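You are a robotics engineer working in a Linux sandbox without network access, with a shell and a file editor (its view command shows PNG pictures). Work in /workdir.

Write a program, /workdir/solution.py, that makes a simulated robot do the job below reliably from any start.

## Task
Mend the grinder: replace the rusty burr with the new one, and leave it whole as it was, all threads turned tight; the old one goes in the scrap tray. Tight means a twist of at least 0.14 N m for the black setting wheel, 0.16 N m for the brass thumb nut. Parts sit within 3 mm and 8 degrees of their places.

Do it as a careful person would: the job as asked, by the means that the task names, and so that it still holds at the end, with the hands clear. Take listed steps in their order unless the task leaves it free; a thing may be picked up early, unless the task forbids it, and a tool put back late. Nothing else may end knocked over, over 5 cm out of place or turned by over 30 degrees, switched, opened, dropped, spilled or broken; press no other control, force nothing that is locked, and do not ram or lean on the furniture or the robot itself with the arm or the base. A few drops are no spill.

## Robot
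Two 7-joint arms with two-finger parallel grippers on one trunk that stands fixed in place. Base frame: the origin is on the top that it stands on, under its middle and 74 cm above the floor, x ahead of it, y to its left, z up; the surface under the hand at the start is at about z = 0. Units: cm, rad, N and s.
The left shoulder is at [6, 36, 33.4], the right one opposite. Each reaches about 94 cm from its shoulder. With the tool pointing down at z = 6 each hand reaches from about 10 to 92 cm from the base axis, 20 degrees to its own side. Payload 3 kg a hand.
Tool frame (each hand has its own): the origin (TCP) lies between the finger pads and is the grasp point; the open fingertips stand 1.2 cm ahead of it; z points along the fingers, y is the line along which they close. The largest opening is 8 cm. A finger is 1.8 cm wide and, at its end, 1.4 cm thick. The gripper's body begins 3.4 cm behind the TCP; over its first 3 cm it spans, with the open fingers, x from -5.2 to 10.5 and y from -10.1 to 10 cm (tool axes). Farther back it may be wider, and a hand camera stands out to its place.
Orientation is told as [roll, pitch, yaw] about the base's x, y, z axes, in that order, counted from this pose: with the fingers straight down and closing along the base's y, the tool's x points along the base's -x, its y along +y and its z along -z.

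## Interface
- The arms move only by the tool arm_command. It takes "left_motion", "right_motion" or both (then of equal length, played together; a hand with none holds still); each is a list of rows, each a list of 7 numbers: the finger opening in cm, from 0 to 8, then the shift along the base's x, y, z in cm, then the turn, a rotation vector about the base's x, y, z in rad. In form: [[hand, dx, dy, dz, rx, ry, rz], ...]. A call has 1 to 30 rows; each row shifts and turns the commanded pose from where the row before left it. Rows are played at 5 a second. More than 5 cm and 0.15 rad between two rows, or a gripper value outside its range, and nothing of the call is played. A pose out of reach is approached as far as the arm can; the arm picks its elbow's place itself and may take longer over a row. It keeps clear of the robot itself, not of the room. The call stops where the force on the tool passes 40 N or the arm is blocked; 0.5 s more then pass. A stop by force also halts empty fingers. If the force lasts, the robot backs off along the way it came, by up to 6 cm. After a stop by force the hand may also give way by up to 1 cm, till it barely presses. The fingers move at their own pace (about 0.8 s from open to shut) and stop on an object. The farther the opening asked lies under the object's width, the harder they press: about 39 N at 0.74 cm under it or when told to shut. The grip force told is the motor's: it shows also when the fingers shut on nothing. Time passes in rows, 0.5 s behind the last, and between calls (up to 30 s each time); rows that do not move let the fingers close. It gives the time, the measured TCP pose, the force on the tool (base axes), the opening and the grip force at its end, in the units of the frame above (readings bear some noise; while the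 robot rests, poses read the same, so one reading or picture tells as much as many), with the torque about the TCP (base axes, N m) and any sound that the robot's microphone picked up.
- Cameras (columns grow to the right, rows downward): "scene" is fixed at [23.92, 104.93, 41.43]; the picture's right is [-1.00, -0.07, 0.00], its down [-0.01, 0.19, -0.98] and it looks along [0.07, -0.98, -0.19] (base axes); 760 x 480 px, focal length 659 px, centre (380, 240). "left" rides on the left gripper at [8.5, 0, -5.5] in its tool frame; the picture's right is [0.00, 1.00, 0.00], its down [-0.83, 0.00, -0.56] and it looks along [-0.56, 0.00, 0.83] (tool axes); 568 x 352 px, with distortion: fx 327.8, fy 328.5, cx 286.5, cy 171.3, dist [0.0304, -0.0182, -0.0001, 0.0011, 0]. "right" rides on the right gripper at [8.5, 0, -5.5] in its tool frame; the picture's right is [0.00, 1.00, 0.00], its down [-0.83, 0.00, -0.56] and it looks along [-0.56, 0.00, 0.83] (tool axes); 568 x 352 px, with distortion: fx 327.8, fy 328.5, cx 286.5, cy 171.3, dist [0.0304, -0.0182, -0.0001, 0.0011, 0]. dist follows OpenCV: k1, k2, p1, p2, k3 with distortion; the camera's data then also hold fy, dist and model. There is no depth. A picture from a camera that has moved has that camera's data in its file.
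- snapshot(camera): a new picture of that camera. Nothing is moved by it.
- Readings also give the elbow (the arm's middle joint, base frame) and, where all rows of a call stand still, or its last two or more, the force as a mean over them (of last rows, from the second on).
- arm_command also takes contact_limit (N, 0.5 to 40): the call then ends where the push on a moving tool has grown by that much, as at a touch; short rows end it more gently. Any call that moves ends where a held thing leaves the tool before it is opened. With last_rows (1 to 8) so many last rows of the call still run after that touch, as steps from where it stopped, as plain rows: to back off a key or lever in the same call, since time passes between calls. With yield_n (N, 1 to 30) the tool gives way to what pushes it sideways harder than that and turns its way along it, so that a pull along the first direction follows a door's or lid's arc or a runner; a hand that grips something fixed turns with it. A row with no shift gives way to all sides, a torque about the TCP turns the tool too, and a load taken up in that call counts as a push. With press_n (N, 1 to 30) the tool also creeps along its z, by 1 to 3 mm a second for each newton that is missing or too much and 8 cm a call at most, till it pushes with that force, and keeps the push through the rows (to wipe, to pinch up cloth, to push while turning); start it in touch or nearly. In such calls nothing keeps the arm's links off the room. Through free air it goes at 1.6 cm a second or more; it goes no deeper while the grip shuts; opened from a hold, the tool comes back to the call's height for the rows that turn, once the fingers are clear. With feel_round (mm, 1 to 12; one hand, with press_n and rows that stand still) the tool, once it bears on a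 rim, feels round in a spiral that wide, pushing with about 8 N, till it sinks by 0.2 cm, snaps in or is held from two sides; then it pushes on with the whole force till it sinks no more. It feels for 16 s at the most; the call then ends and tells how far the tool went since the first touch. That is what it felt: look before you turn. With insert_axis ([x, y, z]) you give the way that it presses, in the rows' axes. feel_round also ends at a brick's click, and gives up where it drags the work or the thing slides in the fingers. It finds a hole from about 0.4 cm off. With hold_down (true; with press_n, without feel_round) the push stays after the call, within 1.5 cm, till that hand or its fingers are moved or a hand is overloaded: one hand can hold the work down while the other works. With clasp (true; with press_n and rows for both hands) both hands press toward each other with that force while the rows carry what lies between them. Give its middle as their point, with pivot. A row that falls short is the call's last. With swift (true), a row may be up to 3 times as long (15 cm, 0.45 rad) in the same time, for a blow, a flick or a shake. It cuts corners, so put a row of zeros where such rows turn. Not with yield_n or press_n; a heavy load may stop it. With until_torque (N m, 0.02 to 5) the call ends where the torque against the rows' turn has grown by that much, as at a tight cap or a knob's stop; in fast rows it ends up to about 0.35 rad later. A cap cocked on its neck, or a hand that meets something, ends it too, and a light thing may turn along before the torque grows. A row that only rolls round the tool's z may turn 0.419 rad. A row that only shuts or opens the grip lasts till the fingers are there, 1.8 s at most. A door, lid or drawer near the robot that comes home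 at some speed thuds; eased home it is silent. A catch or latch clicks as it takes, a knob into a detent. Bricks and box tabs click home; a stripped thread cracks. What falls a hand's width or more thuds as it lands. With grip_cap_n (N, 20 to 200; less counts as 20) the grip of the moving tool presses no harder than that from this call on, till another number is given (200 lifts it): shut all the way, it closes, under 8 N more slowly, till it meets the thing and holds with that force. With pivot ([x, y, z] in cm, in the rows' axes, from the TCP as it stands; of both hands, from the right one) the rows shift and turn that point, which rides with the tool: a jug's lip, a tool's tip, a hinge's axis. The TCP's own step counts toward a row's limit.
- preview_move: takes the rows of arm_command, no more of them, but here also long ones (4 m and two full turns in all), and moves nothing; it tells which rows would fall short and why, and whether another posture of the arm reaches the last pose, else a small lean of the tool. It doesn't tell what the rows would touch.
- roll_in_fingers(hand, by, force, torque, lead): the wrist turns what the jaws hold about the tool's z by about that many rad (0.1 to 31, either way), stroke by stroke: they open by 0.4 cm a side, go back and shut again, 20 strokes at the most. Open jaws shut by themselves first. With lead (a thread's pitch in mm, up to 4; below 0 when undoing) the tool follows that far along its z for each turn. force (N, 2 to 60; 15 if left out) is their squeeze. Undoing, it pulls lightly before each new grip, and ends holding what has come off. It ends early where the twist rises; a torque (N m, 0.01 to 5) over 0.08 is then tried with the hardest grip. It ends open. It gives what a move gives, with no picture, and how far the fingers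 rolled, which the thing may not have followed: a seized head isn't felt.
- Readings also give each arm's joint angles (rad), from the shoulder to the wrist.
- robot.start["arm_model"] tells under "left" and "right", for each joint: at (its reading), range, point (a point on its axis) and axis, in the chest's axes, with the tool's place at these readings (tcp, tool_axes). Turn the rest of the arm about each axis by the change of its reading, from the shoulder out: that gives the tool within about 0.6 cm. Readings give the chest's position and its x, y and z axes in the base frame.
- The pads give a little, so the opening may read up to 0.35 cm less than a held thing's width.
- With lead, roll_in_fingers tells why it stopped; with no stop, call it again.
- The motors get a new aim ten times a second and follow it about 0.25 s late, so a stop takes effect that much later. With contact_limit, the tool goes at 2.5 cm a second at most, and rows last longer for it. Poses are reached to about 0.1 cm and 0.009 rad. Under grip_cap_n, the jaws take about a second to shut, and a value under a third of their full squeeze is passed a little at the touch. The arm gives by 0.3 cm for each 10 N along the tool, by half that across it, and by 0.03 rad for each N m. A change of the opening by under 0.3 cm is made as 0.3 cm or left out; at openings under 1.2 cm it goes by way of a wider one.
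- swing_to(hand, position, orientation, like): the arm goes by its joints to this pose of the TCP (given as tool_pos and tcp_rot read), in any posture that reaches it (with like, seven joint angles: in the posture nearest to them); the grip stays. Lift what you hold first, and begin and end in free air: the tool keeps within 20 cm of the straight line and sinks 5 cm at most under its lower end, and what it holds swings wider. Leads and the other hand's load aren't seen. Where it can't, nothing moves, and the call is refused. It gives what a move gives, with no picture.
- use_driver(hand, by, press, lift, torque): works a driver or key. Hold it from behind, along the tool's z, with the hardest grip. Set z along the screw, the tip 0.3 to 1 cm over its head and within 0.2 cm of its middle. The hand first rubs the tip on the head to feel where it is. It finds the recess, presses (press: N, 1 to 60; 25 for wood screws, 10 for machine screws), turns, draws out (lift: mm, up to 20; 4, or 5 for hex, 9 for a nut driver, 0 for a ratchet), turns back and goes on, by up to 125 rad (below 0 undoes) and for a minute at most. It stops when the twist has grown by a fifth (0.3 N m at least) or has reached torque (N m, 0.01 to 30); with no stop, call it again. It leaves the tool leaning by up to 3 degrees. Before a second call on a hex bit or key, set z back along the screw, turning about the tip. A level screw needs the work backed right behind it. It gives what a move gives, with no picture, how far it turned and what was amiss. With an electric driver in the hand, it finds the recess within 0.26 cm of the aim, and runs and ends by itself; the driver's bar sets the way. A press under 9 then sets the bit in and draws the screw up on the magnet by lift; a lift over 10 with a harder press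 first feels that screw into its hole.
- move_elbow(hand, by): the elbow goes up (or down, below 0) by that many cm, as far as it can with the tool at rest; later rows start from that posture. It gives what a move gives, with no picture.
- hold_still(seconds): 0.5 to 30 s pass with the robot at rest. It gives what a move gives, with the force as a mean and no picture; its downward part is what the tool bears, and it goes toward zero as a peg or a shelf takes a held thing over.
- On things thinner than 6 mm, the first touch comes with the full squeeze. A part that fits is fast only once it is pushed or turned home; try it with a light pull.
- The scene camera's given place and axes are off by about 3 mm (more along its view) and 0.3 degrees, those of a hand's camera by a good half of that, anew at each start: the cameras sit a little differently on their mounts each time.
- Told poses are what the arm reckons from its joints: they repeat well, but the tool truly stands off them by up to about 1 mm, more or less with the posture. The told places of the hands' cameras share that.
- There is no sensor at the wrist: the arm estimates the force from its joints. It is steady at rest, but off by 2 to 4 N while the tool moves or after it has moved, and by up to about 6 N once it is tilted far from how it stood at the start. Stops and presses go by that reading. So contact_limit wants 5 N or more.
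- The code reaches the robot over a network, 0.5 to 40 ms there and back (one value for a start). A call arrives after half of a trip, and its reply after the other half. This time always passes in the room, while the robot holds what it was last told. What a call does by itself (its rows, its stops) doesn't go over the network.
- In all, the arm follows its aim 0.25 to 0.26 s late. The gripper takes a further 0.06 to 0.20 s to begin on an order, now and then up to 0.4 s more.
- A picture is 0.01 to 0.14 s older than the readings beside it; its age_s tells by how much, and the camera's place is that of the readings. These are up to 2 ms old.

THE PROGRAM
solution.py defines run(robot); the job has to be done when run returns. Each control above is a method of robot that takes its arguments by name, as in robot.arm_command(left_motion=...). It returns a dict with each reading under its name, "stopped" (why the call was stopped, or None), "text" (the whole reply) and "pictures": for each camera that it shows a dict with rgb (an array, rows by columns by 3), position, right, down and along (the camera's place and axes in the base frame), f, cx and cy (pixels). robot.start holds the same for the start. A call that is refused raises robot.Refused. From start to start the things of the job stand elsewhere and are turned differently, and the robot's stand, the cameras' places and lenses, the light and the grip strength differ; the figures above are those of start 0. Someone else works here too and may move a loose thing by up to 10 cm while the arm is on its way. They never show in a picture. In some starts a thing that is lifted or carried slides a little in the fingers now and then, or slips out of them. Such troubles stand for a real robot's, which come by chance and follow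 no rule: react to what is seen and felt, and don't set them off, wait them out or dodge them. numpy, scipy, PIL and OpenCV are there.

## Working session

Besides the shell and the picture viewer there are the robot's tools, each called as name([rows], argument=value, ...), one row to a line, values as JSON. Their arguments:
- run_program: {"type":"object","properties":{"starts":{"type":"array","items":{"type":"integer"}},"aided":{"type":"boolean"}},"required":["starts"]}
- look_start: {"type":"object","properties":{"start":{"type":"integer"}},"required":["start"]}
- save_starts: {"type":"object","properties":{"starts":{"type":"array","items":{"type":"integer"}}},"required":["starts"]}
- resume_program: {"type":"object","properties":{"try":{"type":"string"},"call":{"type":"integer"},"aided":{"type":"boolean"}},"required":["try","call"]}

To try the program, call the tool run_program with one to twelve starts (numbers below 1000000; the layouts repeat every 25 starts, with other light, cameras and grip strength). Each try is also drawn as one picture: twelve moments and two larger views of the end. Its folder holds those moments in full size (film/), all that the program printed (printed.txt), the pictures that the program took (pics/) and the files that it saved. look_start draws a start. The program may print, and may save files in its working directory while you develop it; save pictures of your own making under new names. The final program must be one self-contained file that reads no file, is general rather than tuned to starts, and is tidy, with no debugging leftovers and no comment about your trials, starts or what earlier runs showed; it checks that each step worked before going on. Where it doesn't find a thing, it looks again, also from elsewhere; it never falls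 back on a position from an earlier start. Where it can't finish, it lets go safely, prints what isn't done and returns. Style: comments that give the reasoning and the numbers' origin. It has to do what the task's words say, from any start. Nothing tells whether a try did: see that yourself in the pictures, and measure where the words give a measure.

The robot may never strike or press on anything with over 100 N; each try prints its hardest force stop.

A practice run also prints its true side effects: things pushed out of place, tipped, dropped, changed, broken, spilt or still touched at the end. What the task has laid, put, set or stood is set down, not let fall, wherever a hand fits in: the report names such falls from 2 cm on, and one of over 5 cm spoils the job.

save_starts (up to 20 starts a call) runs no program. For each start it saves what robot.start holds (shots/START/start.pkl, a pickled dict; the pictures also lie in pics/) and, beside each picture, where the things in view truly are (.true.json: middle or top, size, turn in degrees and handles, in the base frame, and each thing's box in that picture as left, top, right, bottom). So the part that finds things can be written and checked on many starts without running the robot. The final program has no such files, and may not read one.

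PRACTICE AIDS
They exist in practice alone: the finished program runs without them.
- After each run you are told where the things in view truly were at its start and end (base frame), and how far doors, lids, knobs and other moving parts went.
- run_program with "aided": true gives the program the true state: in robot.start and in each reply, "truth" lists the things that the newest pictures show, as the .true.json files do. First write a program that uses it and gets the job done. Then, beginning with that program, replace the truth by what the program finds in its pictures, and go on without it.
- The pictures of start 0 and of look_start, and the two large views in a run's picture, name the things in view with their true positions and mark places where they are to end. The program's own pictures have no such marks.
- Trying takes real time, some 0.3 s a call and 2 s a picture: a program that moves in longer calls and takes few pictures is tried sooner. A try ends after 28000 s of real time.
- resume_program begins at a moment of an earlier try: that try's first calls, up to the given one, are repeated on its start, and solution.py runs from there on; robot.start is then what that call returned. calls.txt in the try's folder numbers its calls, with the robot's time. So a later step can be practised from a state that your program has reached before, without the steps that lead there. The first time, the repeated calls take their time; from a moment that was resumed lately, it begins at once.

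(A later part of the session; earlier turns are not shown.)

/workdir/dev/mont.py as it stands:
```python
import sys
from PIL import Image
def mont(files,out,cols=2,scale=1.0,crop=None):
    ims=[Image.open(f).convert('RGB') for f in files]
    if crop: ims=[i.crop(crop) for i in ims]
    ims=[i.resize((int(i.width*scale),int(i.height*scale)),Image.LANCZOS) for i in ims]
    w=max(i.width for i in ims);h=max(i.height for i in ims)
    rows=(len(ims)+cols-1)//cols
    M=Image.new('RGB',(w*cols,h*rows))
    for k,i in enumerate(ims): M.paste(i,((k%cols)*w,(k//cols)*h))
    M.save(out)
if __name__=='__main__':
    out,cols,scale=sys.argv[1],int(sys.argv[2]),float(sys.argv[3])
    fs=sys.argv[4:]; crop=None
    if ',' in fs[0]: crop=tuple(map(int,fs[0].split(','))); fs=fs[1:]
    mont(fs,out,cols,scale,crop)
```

```bash
cd /workdir && ls && cat dev/base0.py && ls dev runs
```

```text
dev
pics
runs
shots
solution.py
start0
summary.txt
v
import numpy as np, time, pickle
from scipy.spatial.transform import Rotation as Rot
R0 = np.diag([-1.0, 1.0, -1.0])
def Rz(a): return Rot.from_rotvec([0,0,a]).as_matrix()
def Ry(a): return Rot.from_rotvec([0,a,0]).as_matrix()
def Rx(a): return Rot.from_rotvec([a,0,0]).as_matrix()
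class Bot:
    def __init__(s, robot):
        s.r = robot; s.last = robot.start
        if 'left_width' not in s.last: s.last=robot.hold_still(seconds=0.5)
        s.grip = {h: (0.0 if s.last[h+'_grasp_force']>5 else min(8.0, s.last[h+'_width'])) for h in ('left','right')}
        s.cmd = {h: s.pose(h) for h in ('left','right')}
    def pose(s, h):
        return np.array(s.last[h+'_tool_pos']), Rot.from_euler('xyz', s.last[h+'_tcp_rot']).as_matrix() @ R0
    def show(s, tag, h, q=False):
        l=s.last
        print(tag, 't',l['time_s'],'p',l[h+'_tool_pos'],'r',l[h+'_tcp_rot'],'F',l[h+'_ft_force'],'M',l[h+'_moment'],'w',l[h+'_width'],'g',l[h+'_grasp_force'],l[h+'_joint angles'] if q else '',(l.get('stopped') or '')[:75], extra(l) or '')
    def rows(s,h,rows,**kw):
        p,R=s.cmd[h]
        for r in rows:
            p=p+np.array(r[1:4]); R=Rot.from_rotvec(r[4:]).as_matrix()@R
        s.grip[h]=rows[-1][0]
        s.last = s.r.arm_command(**{h+'_motion': [[float(x) for x in r] for r in rows]}, **kw)
        s.cmd[h]=(p,R)
        if s.last['stopped'] or 'press_n' in kw or 'yield_n' in kw: s.cmd[h]=s.pose(h)
        return s.last
    def move(s, h, p, R=None, grip=None, step=4.0, **kw):
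        p0, Ra = s.cmd[h]
        if R is None: R = Ra
        if grip is not None: s.grip[h]=grip
        d = np.array(p,float)-p0; w = Rot.from_matrix(R@Ra.T).as_rotvec()
        n = int(max(1, np.ceil(np.linalg.norm(d)/step), np.ceil(np.linalg.norm(w)/0.14)))
        P=np.diff(np.round(np.outer(np.arange(n+1)/n,d),2),axis=0); W=np.diff(np.round(np.outer(np.arange(n+1)/n,w),3),axis=0)
        rows=[[s.grip[h], *a, *b] for a,b in zip(P,W)]
        while rows:
            s.rows(h,rows[:30],**kw); rows=rows[30:]
            if s.last['stopped']: break
        return s.last
    def up(s,h,dz,**kw): return s.move(h,s.cmd[h][0]+[0,0,dz],**kw)
    def jaw(s,h,w,**kw): return s.rows(h,[[w,0,0,0,0,0,0]],**kw)
    def snap(s, cam): return s.r.snapshot(camera=cam)
def thing(r, name):
    for x in r['truth']:
        if x['name']==name: return x
def extra(r):
    std=('stopped','text','time_s','truth','pictures','chest position','chest axes','arm_model')
    return {k:v for k,v in r.items() if k not in std and not k.startswith('left_') and not k.startswith('right_') and 'joints allow' not in k and not k.startswith('stopped')}
def tr(r,*names):
    for n in names:
        t=thing(r,n)
        if t: print('   T',n,t.get('centre'),'yaw',t.get('yaw'),'tilt',t.get('tilt'),t.get('foot_top_z'))
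dev:
base0.py
e1.py
e10.py
e11.py
e2.py
e3.py
e4.py
e5.py
e6.py
e7.py
e8.py
e9.py
mont.py

runs:
003_start0
004_start0
005_start0
006_start0
007_start0
008_start0
009_start0
010_start0
011_start0
012_start0
013_start1
013_start10
013_start13
013_start2
013_start4
013_start6
014_start0
```

```bash
cd /workdir && cat summary.txt | cut -c1-260 | head -80
```

```text
-- 0 L [42.92, 51.67, 37.66] R [47.89, 7.51, 41.16] cam [ 23.92 104.93  41.43] [ 0.0677 -0.9802 -0.1862] 659.4
    grinder body [27.8, 21.3, 8.3] [12.0, 12.0, 16.6] -150.0
    new burr [52.1, 23.2, 1.9] [3.3, 3.3, 2.6] -162.0
    brass hopper [27.8, 21.3, 10.0] [5.7, 5.7, 5.9] -150.0
    crank [24.7, 19.5, 16.3] [9.3, 2.4, 4.0] -150.0
    black setting wheel [27.8, 21.3, 13.7] [3.1, 3.1, 1.3] -150.0
    brass thumb nut [27.8, 21.3, 16.4] [2.5, 2.5, 1.7] -150.0
    scrap [18.2, -8.4, 0.4] [10.4, 10.4] -134.0
    spice grinder leaflet [56.0, 0.4, 13.3] [42.0, 19.3, 26.5] -130.0
    coffee maker lid [78.6, -11.9, 39.9] None None
    capsule coffee maker [73.5, -16.9, 28.5] [12.4, 30.0, 23.0] 135.0
    coffee maker water tank [66.6, -23.9, 27.7] [9.6, 9.2, 17.0] 135.0
    spares board [51.2, 25.5, 0.5] [10.0, 10.0, 0.9] -144.0
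-- 1 L [51.78, 6.6, 41.18] R [46.35, -45.34, 36.08] cam [-46.05  -1.81  39.01] [ 0.966  -0.1292 -0.2238] 532.9
    grinder body [27.5, -7.2, 8.3] [12.0, 12.0, 16.6] -39.0
    new burr [11.5, 5.5, 1.9] [3.3, 3.3, 2.6] -62.0
    brass hopper [27.5, -7.2, 10.0] [5.7, 5.7, 5.9] -39.0
    crank [30.4, -9.5, 16.3] [9.3, 2.4, 4.0] -39.0
    black setting wheel [27.5, -7.2, 13.7] [3.1, 3.1, 1.3] -39.0
    brass thumb nut [27.5, -7.2, 16.4] [2.5, 2.5, 1.7] -39.0
    scrap [53.4, -27.3, 0.4] [10.4, 10.4] -39.0
    coffee maker brew button [59.0, 27.2, 37.2] None None
    coffee maker water tank [66.3, 24.2, 27.7] [9.6, 9.2, 17.0] -135.0
    coffee maker lid [54.4, 36.2, 39.9] None None
    capsule coffee maker [59.4, 31.1, 28.5] [12.4, 30.0, 23.0] -135.0
    spice grinder leaflet [51.6, 3.9, 13.3] [42.0, 19.3, 26.5] -42.0
    capsule coffee maker socket switch [81.7, 17.8, 30.9] None None
    capsule coffee maker plug [83.0, 20.2, 27.5] [4.7, 4.5, 2.2] -135.0
    capsule coffee maker cord [78.0, 20.0, 18.9] None None
    scrap tray [53.4, -27.3, 1.1] [11.0, 11.0, 2.2] -39.0
-- 2 L [52.01, -0.05, 37.32] R [40.76, -33.08, 38.46] cam [ 46.26 -90.56  53.14] [-0.1793  0.8923 -0.4144] 500.4
    grinder body [29.0, -6.2, 8.3] [12.0, 12.0, 16.6] -48.0
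    new burr [14.1, 4.2, 1.9] [3.3, 3.3, 2.6] 8.0
    brass hopper [29.0, -6.2, 10.0] [5.7, 5.7, 5.9] -48.0
    crank [31.4, -8.9, 16.3] [9.3, 2.4, 4.0] -48.0
    black setting wheel [29.0, -6.2, 13.7] [3.1, 3.1, 1.3] -48.0
    brass thumb nut [29.0, -6.2, 16.4] [2.5, 2.5, 1.7] -48.0
    scrap [53.0, -26.3, 0.4] [10.4, 10.4] -16.0
    coffee maker brew button [59.0, 27.2, 37.2] None None
    spice grinder leaflet [54.1, 2.2, 13.3] [42.0, 19.3, 26.5] -50.0
    coffee maker water tank [66.3, 24.2, 27.7] [9.6, 9.2, 17.0] -135.0
    coffee maker power button [63.3, 31.5, 37.2] None None
    capsule coffee maker [59.4, 31.1, 28.5] [12.4, 30.0, 23.0] -135.0
    coffee maker lid [54.4, 36.2, 39.9] None None
    capsule coffee maker cord [78.0, 20.0, 18.9] None None
    scrap tray [53.0, -26.3, 1.1] [11.0, 11.0, 2.2] -16.0
-- 3 L [56.33, 11.37, 37.52] R [48.84, -43.33, 42.73] cam [ 48.68 -91.42  45.8 ] [-0.2022  0.9238 -0.325 ] 518.9
    grinder body [25.0, -4.4, 8.3] [12.0, 12.0, 16.6] -97.0
    new burr [9.8, 8.4, 1.9] [3.3, 3.3, 2.6] -47.0
    brass hopper [25.0, -4.4, 10.0] [5.7, 5.7, 5.9] -97.0
    crank [24.5, -8.1, 16.3] [9.3, 2.4, 4.0] -97.0
    black setting wheel [25.0, -4.4, 13.7] [3.1, 3.1, 1.3] -97.0
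    brass thumb nut [25.0, -4.4, 16.4] [2.5, 2.5, 1.7] -97.0
    scrap [52.8, -26.1, 0.4] [10.4, 10.4] -43.0
    coffee maker water tank [66.3, 24.2, 27.7] [9.6, 9.2, 17.0] -135.0
    coffee maker power button [63.3, 31.5, 37.2] None None
    capsule coffee maker [59.4, 31.1, 28.5] [12.4, 30.0, 23.0] -135.0
    coffee maker lid [54.3, 36.2, 39.9] None None
    capsule coffee maker cord [78.0, 20.0, 18.9] None None
    capsule coffee maker plug [83.0, 20.2, 27.5] [4.7, 4.5, 2.2] -135.0
    spice grinder leaflet [53.8, 1.3, 13.3] [42.0, 19.3, 26.5] -40.0
    frother jug [74.2, 40.2, 26.0] [12.8, 8.6, 11.0] 45.0
    milk frother [75.7, 41.7, 18.8] [11.2, 11.2, 3.5] -135.0
-- 4 L [52.24, -2.46, 39.16] R [41.33, -50.66, 38.95] cam [-49.37 -10.12  45.1 ] [ 0.964  -0.0376 -0.2631] 607.7
    grinder body [20.9, -10.7, 8.3] [12.0, 12.0, 16.6] -76.0
    new burr [16.6, 7.0, 1.9] [3.3, 3.3, 2.6] -99.0
    brass hopper [20.9, -10.7, 10.0] [5.7, 5.7, 5.9] -76.0
    crank [21.8, -14.2, 16.3] [9.3, 2.4, 4.0] -76.0
    black setting wheel [20.9, -10.7, 13.7] [3.1, 3.1, 1.3] -76.0
    brass thumb nut [20.9, -10.7, 16.4] [2.5, 2.5, 1.7] -76.0
    scrap [52.5, -27.0, 0.4] [10.4, 10.4] -58.0
    coffee maker brew button [59.0, 27.2, 37.2] None None
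    spice grinder leaflet [53.5, 3.5, 13.3] [42.0, 19.3, 26.5] -43.0
    coffee maker water tank [66.3, 24.2, 27.7] [9.6, 9.2, 17.0] -135.0
    capsule coffee maker [59.4, 31.1, 28.5] [12.4, 30.0, 23.0] -135.0
    coffee maker lid [54.4, 36.2, 39.9] None None
    capsule coffee maker cord [78.0, 20.0, 18.9] None None
-- 5 L [50.17, 44.48, 45.55] R [60.97, 0.1, 39.46] cam [ -8.99 -88.86 103.36] [ 0.2455  0.7527 -0.6108] 659.4
    grinder body [11.9, 15.6, 8.3] [12.0, 12.0, 16.6] -116.0
    brass hopper [11.9, 15.6, 10.0] [5.7, 5.7, 5.9] -116.0
```

```bash
cd /workdir && python3 - <<'E'
import re
cur=None
rows=[]
for l in open('summary.txt'):
    if l.startswith('--'):
        cur={'h':l.strip()}; rows.append(cur)
    else:
        m=re.match(r'\s+(.*?) (\[.*?\]) (.*)',l)
        if m: cur[m.group(1)]=(m.group(2),m.group(3).split()[-1])
for r in rows:
    print(r['h'].split(' cam')[0], '| G',r.get('grinder body'),'| B',r.get('new burr',[''])[0],'| T',r.get('scrap',r.get('scrap tray')),'| Lf',r.get('spice grinder leaflet'))
E
python3 -c "
import pickle
s=pickle.load(open('shots/0/start.pkl','rb'))
print(s.keys()); print(s['arm_model']['right']); print(s['text'][:1500])
print({k:v for k,v in s['pictures']['right'].items() if k!='rgb'})
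"; cat runs/012_start0/pics/*_right.json | head -40; ls runs/012_start0/pics | head -30
```

```text
-- 0 L [42.92, 51.67, 37.66] R [47.89, 7.51, 41.16] | G ('[27.8, 21.3, 8.3]', '-150.0') | B [52.1, 23.2, 1.9] | T ('[18.2, -8.4, 0.4]', '-134.0') | Lf ('[56.0, 0.4, 13.3]', '-130.0')
-- 1 L [51.78, 6.6, 41.18] R [46.35, -45.34, 36.08] | G ('[27.5, -7.2, 8.3]', '-39.0') | B [11.5, 5.5, 1.9] | T ('[53.4, -27.3, 0.4]', '-39.0') | Lf ('[51.6, 3.9, 13.3]', '-42.0')
-- 2 L [52.01, -0.05, 37.32] R [40.76, -33.08, 38.46] | G ('[29.0, -6.2, 8.3]', '-48.0') | B [14.1, 4.2, 1.9] | T ('[53.0, -26.3, 0.4]', '-16.0') | Lf ('[54.1, 2.2, 13.3]', '-50.0')
-- 3 L [56.33, 11.37, 37.52] R [48.84, -43.33, 42.73] | G ('[25.0, -4.4, 8.3]', '-97.0') | B [9.8, 8.4, 1.9] | T ('[52.8, -26.1, 0.4]', '-43.0') | Lf ('[53.8, 1.3, 13.3]', '-40.0')
-- 4 L [52.24, -2.46, 39.16] R [41.33, -50.66, 38.95] | G ('[20.9, -10.7, 8.3]', '-76.0') | B [16.6, 7.0, 1.9] | T ('[52.5, -27.0, 0.4]', '-58.0') | Lf ('[53.5, 3.5, 13.3]', '-43.0')
-- 5 L [50.17, 44.48, 45.55] R [60.97, 0.1, 39.46] | G ('[11.9, 15.6, 8.3]', '-116.0') | B  | T ('[31.9, -22.7, 0.4]', '-89.0') | Lf ('[55.0, 3.0, 13.3]', '-89.0')
-- 6 L [48.35, -4.21, 43.1] R [45.79, -42.95, 46.63] | G ('[22.2, -8.8, 8.3]', '-36.0') | B [13.3, 7.3, 1.9] | T ('[53.5, -26.8, 0.4]', '-55.0') | Lf ('[54.2, 5.9, 13.3]', '-45.0')
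-- 7 L [47.67, 38.73, 43.84] R [55.43, -0.36, 39.35] | G ('[17.4, 15.7, 8.3]', '-103.0') | B [28.5, 29.0, 1.9] | T ('[32.0, -19.0, 0.4]', '-90.0') | Lf ('[54.8, 8.1, 13.3]', '-87.0')
-- 8 L [53.05, -1.63, 43.07] R [42.39, -46.19, 46.86] | G ('[21.8, -12.5, 8.3]', '-96.0') | B [12.2, 6.3, 1.9] | T ('[52.8, -33.7, 0.4]', '-43.0') | Lf ('[47.4, 0.8, 13.3]', '-48.0')
-- 9 L [63.01, 0.82, 39.15] R [39.31, -36.31, 38.99] | G ('[21.8, -8.7, 8.3]', '-82.0') | B [10.1, 11.2, 1.9] | T ('[53.4, -28.4, 0.4]', '-55.0') | Lf ('[51.4, 4.5, 13.3]', '-47.0')
-- 10 L [37.19, 43.86, 41.07] R [51.56, -1.11, 37.46] | G ('[22.4, 20.1, 8.3]', '-57.0') | B [41.5, 36.8, 1.9] | T ('[37.7, -19.0, 0.4]', '-94.0') | Lf ('[59.2, 15.2, 13.3]', '-99.0')
-- 11 L [48.1, -6.37, 42.06] R [39.75, -51.26, 40.39] | G ('[23.0, -11.8, 8.3]', '-81.0') | B [15.7, 9.1, 1.9] | T ('[52.9, -28.2, 0.4]', '-42.0') | Lf ('[53.7, 3.9, 13.3]', '-46.0')
-- 12 L [55.45, 38.07, 43.86] R [64.87, -14.58, 43.47] | G ('[16.9, 13.0, 8.3]', '-92.0') | B [27.8, 31.8, 1.9] | T ('[33.4, -20.2, 0.4]', '-98.0') | Lf None
-- 13 L [45.83, 42.97, 43.59] R [51.77, 1.75, 42.22] | G ('[13.2, 16.3, 8.3]', '-138.0') | B [36.5, 33.0, 1.9] | T ('[33.5, -21.4, 0.4]', '-87.0') | Lf ('[56.4, 5.7, 13.3]', '-90.0')
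-- 14 L [56.86, -3.75, 42.15] R [43.71, -47.79, 45.98] | G ('[18.8, -15.8, 8.3]', '-1.0') | B [17.6, 0.9, 1.9] | T ('[52.3, -34.4, 0.4]', '-49.0') | Lf ('[51.5, -2.9, 13.3]', '-54.0')
-- 15 L [47.9, -8.15, 46.1] R [37.37, -38.82, 37.14] | G ('[23.3, -18.3, 8.3]', '-50.0') | B [12.4, 1.8, 1.9] | T ('[53.5, -34.2, 0.4]', '-47.0') | Lf ('[48.3, 1.7, 13.3]', '-41.0')
-- 16 L [48.5, -0.12, 38.39] R [42.12, -34.26, 37.8] | G ('[25.3, -4.8, 8.3]', '-85.0') | B [16.0, 9.4, 1.9] | T ('[52.2, -26.0, 0.4]', '-35.0') | Lf ('[51.3, 4.4, 13.3]', '-38.0')
-- 17 L [55.47, 31.67, 41.81] R [51.28, -9.8, 46.62] | G ('[17.1, 14.0, 8.3]', '-59.0') | B [34.5, 27.1, 1.9] | T ('[37.0, -25.7, 0.4]', '-92.0') | Lf None
-- 18 L [40.86, -3.7, 46.15] R [30.66, -42.65, 43.05] | G ('[24.3, -12.6, 8.3]', '-65.0') | B [15.5, 4.0, 1.9] | T ('[52.0, -33.2, 0.4]', '-49.0') | Lf ('[51.1, -0.7, 13.3]', '-50.0')
-- 19 L [42.83, 48.97, 41.42] R [48.41, -2.88, 37.19] | G ('[20.4, 20.7, 8.3]', '-87.0') | B [38.3, 40.1, 1.9] | T ('[38.8, -17.0, 0.4]', '-94.0') | Lf ('[59.9, 15.5, 13.3]', '-97.0')
-- 20 L [48.49, -1.5, 43.83] R [42.13, -44.51, 39.97] | G ('[17.8, -16.2, 8.3]', '-85.0') | B [9.2, 8.1, 1.9] | T ('[52.3, -25.9, 0.4]', '-55.0') | Lf ('[51.8, 3.1, 13.3]', '-47.0')
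-- 21 L [57.45, -0.63, 39.24] R [45.79, -41.15, 40.56] | G ('[22.7, -6.9, 8.3]', '-65.0') | B [15.3, 7.6, 1.9] | T ('[52.9, -26.4, 0.4]', '-42.0') | Lf ('[51.3, 5.2, 13.3]', '-42.0')
-- 22 L [53.36, -7.44, 38.73] R [35.87, -43.32, 36.94] | G ('[22.4, -13.6, 8.3]', '-44.0') | B [14.7, 5.6, 1.9] | T ('[53.4, -34.1, 0.4]', '-43.0') | Lf ('[50.0, -1.5, 13.3]', '-40.0')
-- 23 L [57.74, -1.79, 42.46] R [42.83, -42.15, 40.64] | G ('[19.4, -9.3, 8.3]', '-28.0') | B [13.4, 4.2, 1.9] | T ('[52.9, -27.0, 0.4]', '-51.0') | Lf ('[52.6, 3.1, 13.3]', '-37.0')
-- 24 L [47.81, -8.11, 38.92] R [42.69, -45.37, 45.65] | G ('[18.9, -23.8, 8.3]', '-47.0') | B [17.3, 6.5, 1.9] | T ('[51.7, -32.7, 0.4]', '-44.0') | Lf ('[55.2, -7.1, 13.3]', '-51.0')
dict_keys(['stopped', 'text', 'time_s', 'left_tool_pos', 'left_tcp_rot', 'left_ft_force', 'left_moment', 'left_width', 'left_grasp_force', 'left_joint angles', 'left_elbow', 'right_tool_pos', 'right_tcp_rot', 'right_ft_force', 'right_moment', 'right_width', 'right_grasp_force', 'right_joint angles', 'right_elbow', 'chest position', 'chest axes', 'pictures', 'arm_model'])
{'at': [0.72553, 0.13334, 0.0843, 1.69471, -0.01169, 1.31388, 0.81105], 'range': [[-2.86234, 2.86234], [-1.72788, 1.72788], [-2.86234, 2.86234], [0.10472, 3.03687], [-2.86234, 2.86234], [-0.57596, 3.12414], [-3.64774, 2.07694]], 'point': [[6.0, -36.0, 0.0], [6.0, -36.0, 0.0], [9.14, -33.21, 31.32], [14.78, -27.29, 30.23], [41.84, 1.12, 28.46], [41.84, 1.12, 28.46], [47.9, 7.5, 17.76]], 'axis': [[0.0, 0.0, 1.0], [-0.6635, 0.7482, 0.0], [0.0994, 0.0882, 0.9911], [-0.7236, 0.6902, 0.0112], [0.6655, 0.7018, -0.254], [-0.7257, 0.6881, -0.0002], [0.0002, 0.0, -1.0]], 'slides': [False, False, False, False, False, False, False], 'tcp': [47.9, 7.5, 7.76], 'tool_axes': [[-1.0, -0.0009, -0.0002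], [-0.0009, 1.0, 0.0], [0.0002, 0.0, -1.0]]}
time_s: 0.0
left_tool_pos: [42.92, 51.67, 37.66]
left_tcp_rot: [0.0, 0.0, 0.0]
left_ft_force: [0.0, 0.0, 0.1]
left_moment: [0.0, 0.0, 0.0]
left_width: 8.02
left_grasp_force: 0.1
left_joint angles: [-0.403, -0.483, 0.002, 2.44, 0.0, 1.185, -0.401]
left_elbow: [-0.8, 33.09, 65.21]
right_tool_pos: [47.89, 7.51, 41.16]
right_tcp_rot: [0.0, 0.0, 0.002]
right_ft_force: [0.3, -0.1, -0.3]
right_moment: [-0.01, 0.05, 0.02]
right_width: 8.02
right_grasp_force: 0.0
right_joint angles: [0.726, 0.133, 0.084, 1.695, -0.012, 1.314, 0.812]
right_elbow: [14.81, -27.29, 63.59]
chest position: [0.01, 0.01, 33.4]
chest axes: [[1.0, 0.0004, 0.0], [-0.0004, 1.0, 0.0], [0.0, 0.0, 1.0]]
{'position': array([39.36,  7.38, 46.58]), 'right': array([4.e-04, 1.e+00, 3.e-04]), 'down': array([ 8.271e-01, -5.000e-04,  5.621e-01]), 'along': array([ 0.5621, -0.    , -0.8271]), 'f': 327.8, 'cx': 286.5, 'cy': 171.3, 'fy': 328.5, 'dist': array([ 0.0304, -0.0182, -0.0001,  0.0011,  0.    ]), 'model': 'radial', 'age_s': 0.021}
{"position": [20.61, 1.62, 31.4], "right": [-0.4988, 0.8666, -0.001], "down": [0.7152, 0.4123, 0.5642], "along": [0.4895, 0.2807, -0.8256], "f": 327.8, "cx": 286.5, "cy": 171.3, "fy": 328.5, "dist": [0.0304, -0.0182, -0.0001, 0.0011, 0], "model": "radial", "age_s": 0.049}{"position": [20.67, 1.69, 18.94], "right": [-0.5032, 0.8642, -0.001], "down": [0.7136, 0.4162, 0.5635], "along": [0.4875, 0.2828, -0.8261], "f": 327.8, "cx": 286.5, "cy": 171.3, "fy": 328.5, "dist": [0.0304, -0.0182, -0.0001, 0.0011, 0], "model": "radial", "age_s": 0.05}{"position": [20.39, 16.95, 29.95], "right": [-0.5013, 0.8653, -0.0063], "down": [0.7159, 0.4189, 0.5586], "along": [0.4859, 0.2756, -0.8294], "f": 327.8, "cx": 286.5, "cy": 171.3, "fy": 328.5, "dist": [0.0304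, -0.0182, -0.0001, 0.0011, 0], "model": "radial", "age_s": 0.027}{"position": [20.48, 16.89, 23.22], "right": [-0.5014, 0.8653, -0.0028], "down": [0.7156, 0.4164, 0.5608], "along": [0.4865, 0.2792, -0.8279], "f": 327.8, "cx": 286.5, "cy": 171.3, "fy": 328.5, "dist": [0.0304, -0.0182, -0.0001, 0.0011, 0], "model": "radial", "age_s": 0.031}{"position": [34.64, 8.64, 29.48], "right": [-0.5046, 0.8634, 0.0004], "down": [0.7157, 0.4179, 0.5595], "along": [0.4829, 0.2827, -0.8287], "f": 327.8, "cx": 286.5, "cy": 171.3, "fy": 328.5, "dist": [0.0304, -0.0182, -0.0001, 0.0011, 0], "model": "radial", "age_s": 0.028}{"position": [34.52, 8.68, 13.74], "right": [-0.4976, 0.8674, 0.0022], "down": [0.7174, 0.4101, 0.5631], "along": [0.4875, 0.2818, -0.8264], "f": 327.8, "cx": 286.5, "cy": 171.3, "fy": 328.5, "dist": [0.0304, -0.0182, -0.0001, 0.0011, 0], "model": "radial", "age_s": 0.025}{"position": [32.17, 28.59, 20.3], "right": [0.8575, -0.5145, 0.0043], "down": [-0.4278, -0.7085, 0.5612], "along": [-0.2857, -0.483, -0.8277], "f": 327.8, "cx": 286.5, "cy": 171.3, "fy": 328.5, "dist": [0.0304, -0.0182, -0.0001, 0.0011, 0], "model": "radial", "age_s": 0.029}{"position": [32.06, 28.41, 19.85], "right": [0.8593, -0.5114, 0.0016], "down": [-0.425, -0.7122, 0.5586], "along": [-0.2845, -0.4807, -0.8294], "f": 327.8, "cx": 286.5, "cy": 171.3, "fy": 328.5, "dist": [0.0304, -0.0182, -0.0001, 0.0011, 0], "model": "radial", "age_s": 0.038}{"position": [33.34, 27.47, 19.84], "right": [0.7461, -0.6659, 0.0015], "down": [-0.5518, -0.617, 0.5612], "along": [-0.3727, -0.4194, -0.8278], "f": 327.8, "cx": 286.5, "cy": 171.3, "fy": 328.5, "dist": [0.0304, -0.0182, -0.0001, 0.0011, 0], "model": "radial", "age_s": 0.036}{"position": [34.53, 26.21, 19.82], "right": [0.5956, -0.8032, -0.0006], "down": [-0.6648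, -0.4934, 0.5609], "along": [-0.4508, -0.3337, -0.828], "f": 327.8, "cx": 286.5, "cy": 171.3, "fy": 328.5, "dist": [0.0304, -0.0182, -0.0001, 0.0011, 0], "model": "radial", "age_s": 0.034}{"position": [35.28, 24.82, 19.84], "right": [0.4359, -0.9, -0.0006], "down": [-0.7442, -0.3608, 0.5621], "along": [-0.5061, -0.2446, -0.8271], "f": 327.8, "cx": 286.5, "cy": 171.3, "fy": 328.5, "dist": [0.0304, -0.0182, -0.0001, 0.0011, 0], "model": "radial", "age_s": 0.022}{"position": [35.95, 23.25, 19.85], "right": [0.2417, -0.9704, 0.0004], "down": [-0.8026, -0.1997, 0.5621], "along": [-0.5455, -0.1361, -0.827], "f": 327.8, "cx": 286.5, "cy": 171.3, "fy": 328.5, "dist": [0.0304, -0.0182, -0.0001, 0.0011, 0], "model": "radial", "age_s": 0.02}{"position": [36.2, 21.49, 19.82], "right": [0.033, -0.9995, -0.0004], "down": [-0.8251, -0.0275, 0.5644], "along": [-0.564, -0.0182, -0.8256], "f": 327.8, "cx": 286.5, "cy": 171.3, "fy": 328.5, "dist": [0.0304, -0.0182, -0.0001, 0.0011, 0], "model": "radial", "age_s": 0.036}{"position": [36.09, 19.91, 19.83], "right": [-0.1541, -0.988, -0.0019], "down": [-0.8154, 0.1261, 0.565], "along": [-0.558, 0.0886, -0.8251], "f": 327.8, "cx": 286.5, "cy": 171.3, "fy": 328.5, "dist": [0.0304, -0.0182, -0.0001, 0.0011, 0], "model": "radial", "age_s": 0.024}{"position": [35.66, 18.29, 19.87], "right": [-0.3484, -0.9373, -0.0002], "down": [-0.7729, 0.2871, 0.5658], "along": [-0.5303, 0.1973, -0.8246], "f": 327.8, "cx": 286.5, "cy": 171.3, "fy": 328.5, "dist": [0.0304, -0.0182, -0.0001, 0.0011, 0], "model": "radial", "age_s": 0.032}{"position": [35.03, 16.71, 19.93], "right": [-0.5289, -0.8487, -0.0009], "down": [-0.7006, 0.436, 0.5648], "along": [-0.479, 0.2993, -0.8252], "f": 327.8, "cx": 286.5, "cy": 171.3, "fy": 328.5, "dist": [0.0304, -0.0182, -0.0001, 0.0011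, 0], "model": "radial", "age_s": 0.02}{"position": [33.94, 15.43, 19.95], "right": [-0.6852, -0.7283, -0.0018], "down": [-0.6029, 0.5658, 0.5625], "along": [-0.4087, 0.3864, -0.8268], "f": 327.8, "cx": 286.5, "cy": 171.3, "fy": 328.5, "dist": [0.0304, -0.0182, -0.0001, 0.0011, 0], "model": "radial", "age_s": 0.027}{"position": [32.65, 14.22, 19.98], "right": [-0.8195, -0.5731, -0.002], "down": [-0.4753, 0.6777, 0.5611], "along": [-0.3202, 0.4608, -0.8277], "f": 327.8, "cx": 286.5, "cy": 171.3, "fy": 328.5, "dist": [0.0304, -0.0182, -0.0001, 0.0011, 0], "model": "radial", "age_s": 0.025}{"position": [31.29, 13.46, 19.94], "right": [-0.9127, -0.4086, -0.0005], "down": [-0.3374, 0.7528, 0.5652], "along": [-0.2306, 0.516, -0.8249], "f": 327.8, "cx": 286.5, "cy": 171.3, "fy": 328.5, "dist": [0.0304, -0.0182, -0.0001, 0.0011, 0], "model": "radial", "age_s": 0.033}{"position": [29.63, 12.91, 20.0], "right": [-0.9769, -0.2134, -0.0005], "down": [-0.1769, 0.8087, 0.561], "along": [-0.1193, 0.5481, -0.8279], "f": 327.8, "cx": 286.5, "cy": 171.3, "fy": 328.5, "dist": [0.0304, -0.0182, -0.0001, 0.0011, 0], "model": "radial", "age_s": 0.031}238_right.json
238_right.png
240_right.json
240_right.png
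245_right.json
245_right.png
247_right.json
247_right.png
252_right.json
252_right.png
254_right.json
254_right.png
262_right.json
262_right.png
284_right.json
284_right.png
286_right.json
286_right.png
288_right.json
288_right.png
290_right.json
290_right.png
293_right.json
293_right.png
295_right.json
295_right.png
297_right.json
297_right.png
299_right.json
299_right.png
```

```bash
cd /workdir && python3 dev/mont.py v/m1.png 3 1 runs/012_start0/pics/238_right.png runs/012_start0/pics/240_right.png runs/012_start0/pics/245_right.png runs/012_start0/pics/247_right.png runs/012_start0/pics/252_right.png runs/012_start0/pics/254_right.png; ls runs/*/pics | grep png | wc -l; for r in runs/0{03,04,05,06,07,08,09,10,11,14}_start0; do echo $r $(ls $r/pics | grep png | tr '\n' ' '); done; cat shots/0/pics/*right.true.json 2>/dev/null | head -c 1500; ls shots/0 shots/0/pics
```

```text
160
runs/003_start0 000_left.png 000_right.png 000_scene.png 003_left.png 006_left.png 008_left.png 010_left.png 013_left.png 015_left.png 020_left.png
runs/004_start0 000_left.png 000_right.png 000_scene.png 004_right.png 007_right.png 010_right.png 013_right.png 016_right.png
runs/005_start0 020_right.png 023_right.png 026_right.png
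runs/006_start0 000_left.png 000_right.png 000_scene.png 004_left.png 010_left.png 013_left.png 034_left.png 051_left.png
runs/007_start0 059_left.png 060_right.png 066_right.png 070_right.png 072_left.png 075_right.png 079_right.png 080_left.png 083_left.png 084_right.png 090_right.png 094_right.png 096_left.png 099_right.png 104_left.png 109_left.png 114_left.png
runs/008_start0 123_left.png 130_left.png 137_left.png 142_left.png 144_right.png 153_right.png 158_right.png 159_left.png 162_right.png 163_left.png 165_right.png 166_left.png 174_right.png 177_left.png 182_right.png
runs/009_start0 184_right.png 187_right.png 188_left.png 191_right.png 192_left.png 194_right.png 196_right.png 198_right.png 200_right.png 201_left.png 206_right.png 209_right.png
runs/010_start0 217_right.png 219_right.png 222_right.png 224_right.png 227_right.png 230_right.png 235_right.png 240_right.png 244_right.png 247_right.png
runs/011_start0 243_right.png 245_right.png 256_right.png 258_right.png 260_right.png 265_right.png 269_right.png 274_right.png 278_right.png 282_right.png
runs/014_start0 085_right.png 123_right.png 129_right.png 134_right.png
{"time_s": 0.0, "things": [{"name": "grinder body", "centre": [27.8, 21.3, 8.3], "size": [12.0, 12.0, 16.6], "yaw": -150.0, "tilt": 0, "foot_top_z": [0.0, 16.6]}, {"name": "new burr", "centre": [52.1, 23.2, 1.9], "size": [3.3, 3.3, 2.6], "yaw": -162.0, "tilt": 0, "foot_top_z": [0.6, 3.2], "box": [389, 47, 418, 75]}, {"name": "brass hopper", "centre": [27.8, 21.3, 10.0], "size": [5.7, 5.7, 5.9], "yaw": -150.0, "tilt": 0, "foot_top_z": [7.1, 13.0]}, {"name": "crank", "centre": [24.7, 19.5, 16.3], "size": [9.3, 2.4, 4.0], "yaw": -150.0, "tilt": 0, "foot_top_z": [14.3, 18.3]}, {"name": "black setting wheel", "centre": [27.8, 21.3, 13.7], "size":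 [3.1, 3.1, 1.3], "yaw": -150.0, "tilt": 0, "foot_top_z": [13.0, 14.3]}, {"name": "brass thumb nut", "centre": [27.8, 21.3, 16.4], "size": [2.5, 2.5, 1.7], "yaw": -150.0, "tilt": 0, "foot_top_z": [15.6, 17.3]}, {"name": "scrap", "top": [18.2, -8.4, 0.4], "size": [10.4, 10.4], "yaw": -134.0}, {"name": "spice grinder leaflet", "centre": [56.0, 0.4, 13.3], "size": [42.0, 19.3, 26.5], "yaw": -130.0, "tilt": 0, "foot_top_z": [0.0, 26.5], "box": [-9, -12, 386, 330]}, {"name": "coffee maker lid", "centre": [78.6, -11.9, 39.9], "handles": [[83.2, -7.3, 40.6]], "moves": "turns", "axis": [0.71, -0.71, 0.0], "pivot": [75.1, -15.4, 38.0], "now": -0.0, "shut_open": [0.0, 85.0]}, {"name": "capsule coffee maker", "centre": [73.5, -16.9, 28.5], "size": [12.4, 30.0, 23.0], "yaw": 135.0, "tilt": 0, "foot_top_z": [17.0, 40.1], "box": [-9, 173, 218, 354]}, {"shots/0:
pics
start.pkl

shots/0/pics:
000_left.json
000_left.png
000_left.true.json
000_right.json
000_right.png
000_right.true.json
000_scene.json
000_scene.png
000_scene.true.json
```

View /workdir/v/m1.png

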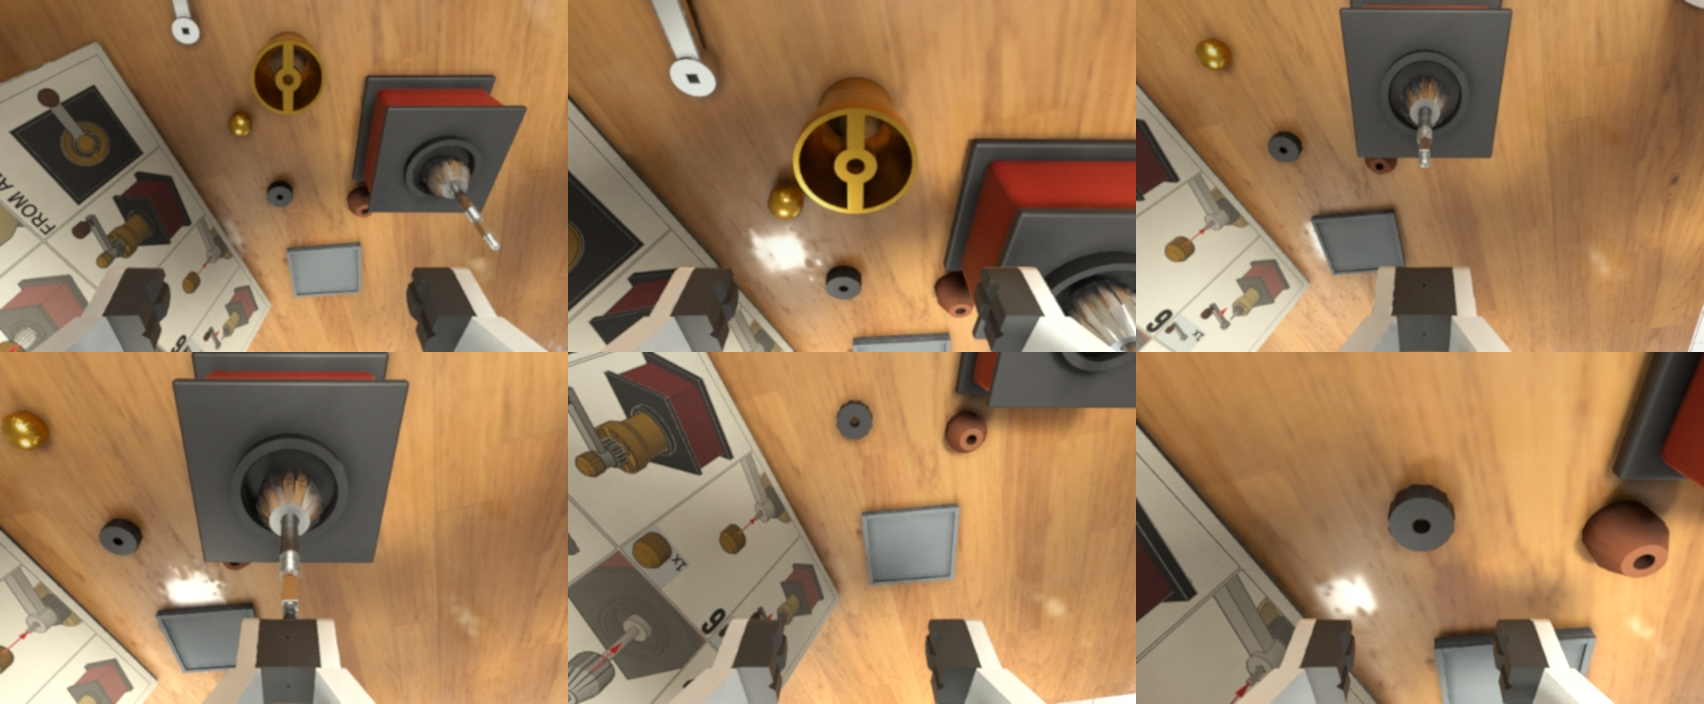

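```bash
cd /workdir && python3 dev/mont.py v/m1.png 3 1 runs/003_start0/pics/0{03,06,08,10,13,15}_left.png runs/004_start0/pics/0{04,07,10,13,16}_right.png runs/003_start0/pics/020_left.png; python3 dev/mont.py v/m2.png 3 1 runs/007_start0/pics/0{60,66,70,75,79,84,90,94,99}_right.png runs/008_start0/pics/{144,153,158}_right.png
```

```text
(no output)
```

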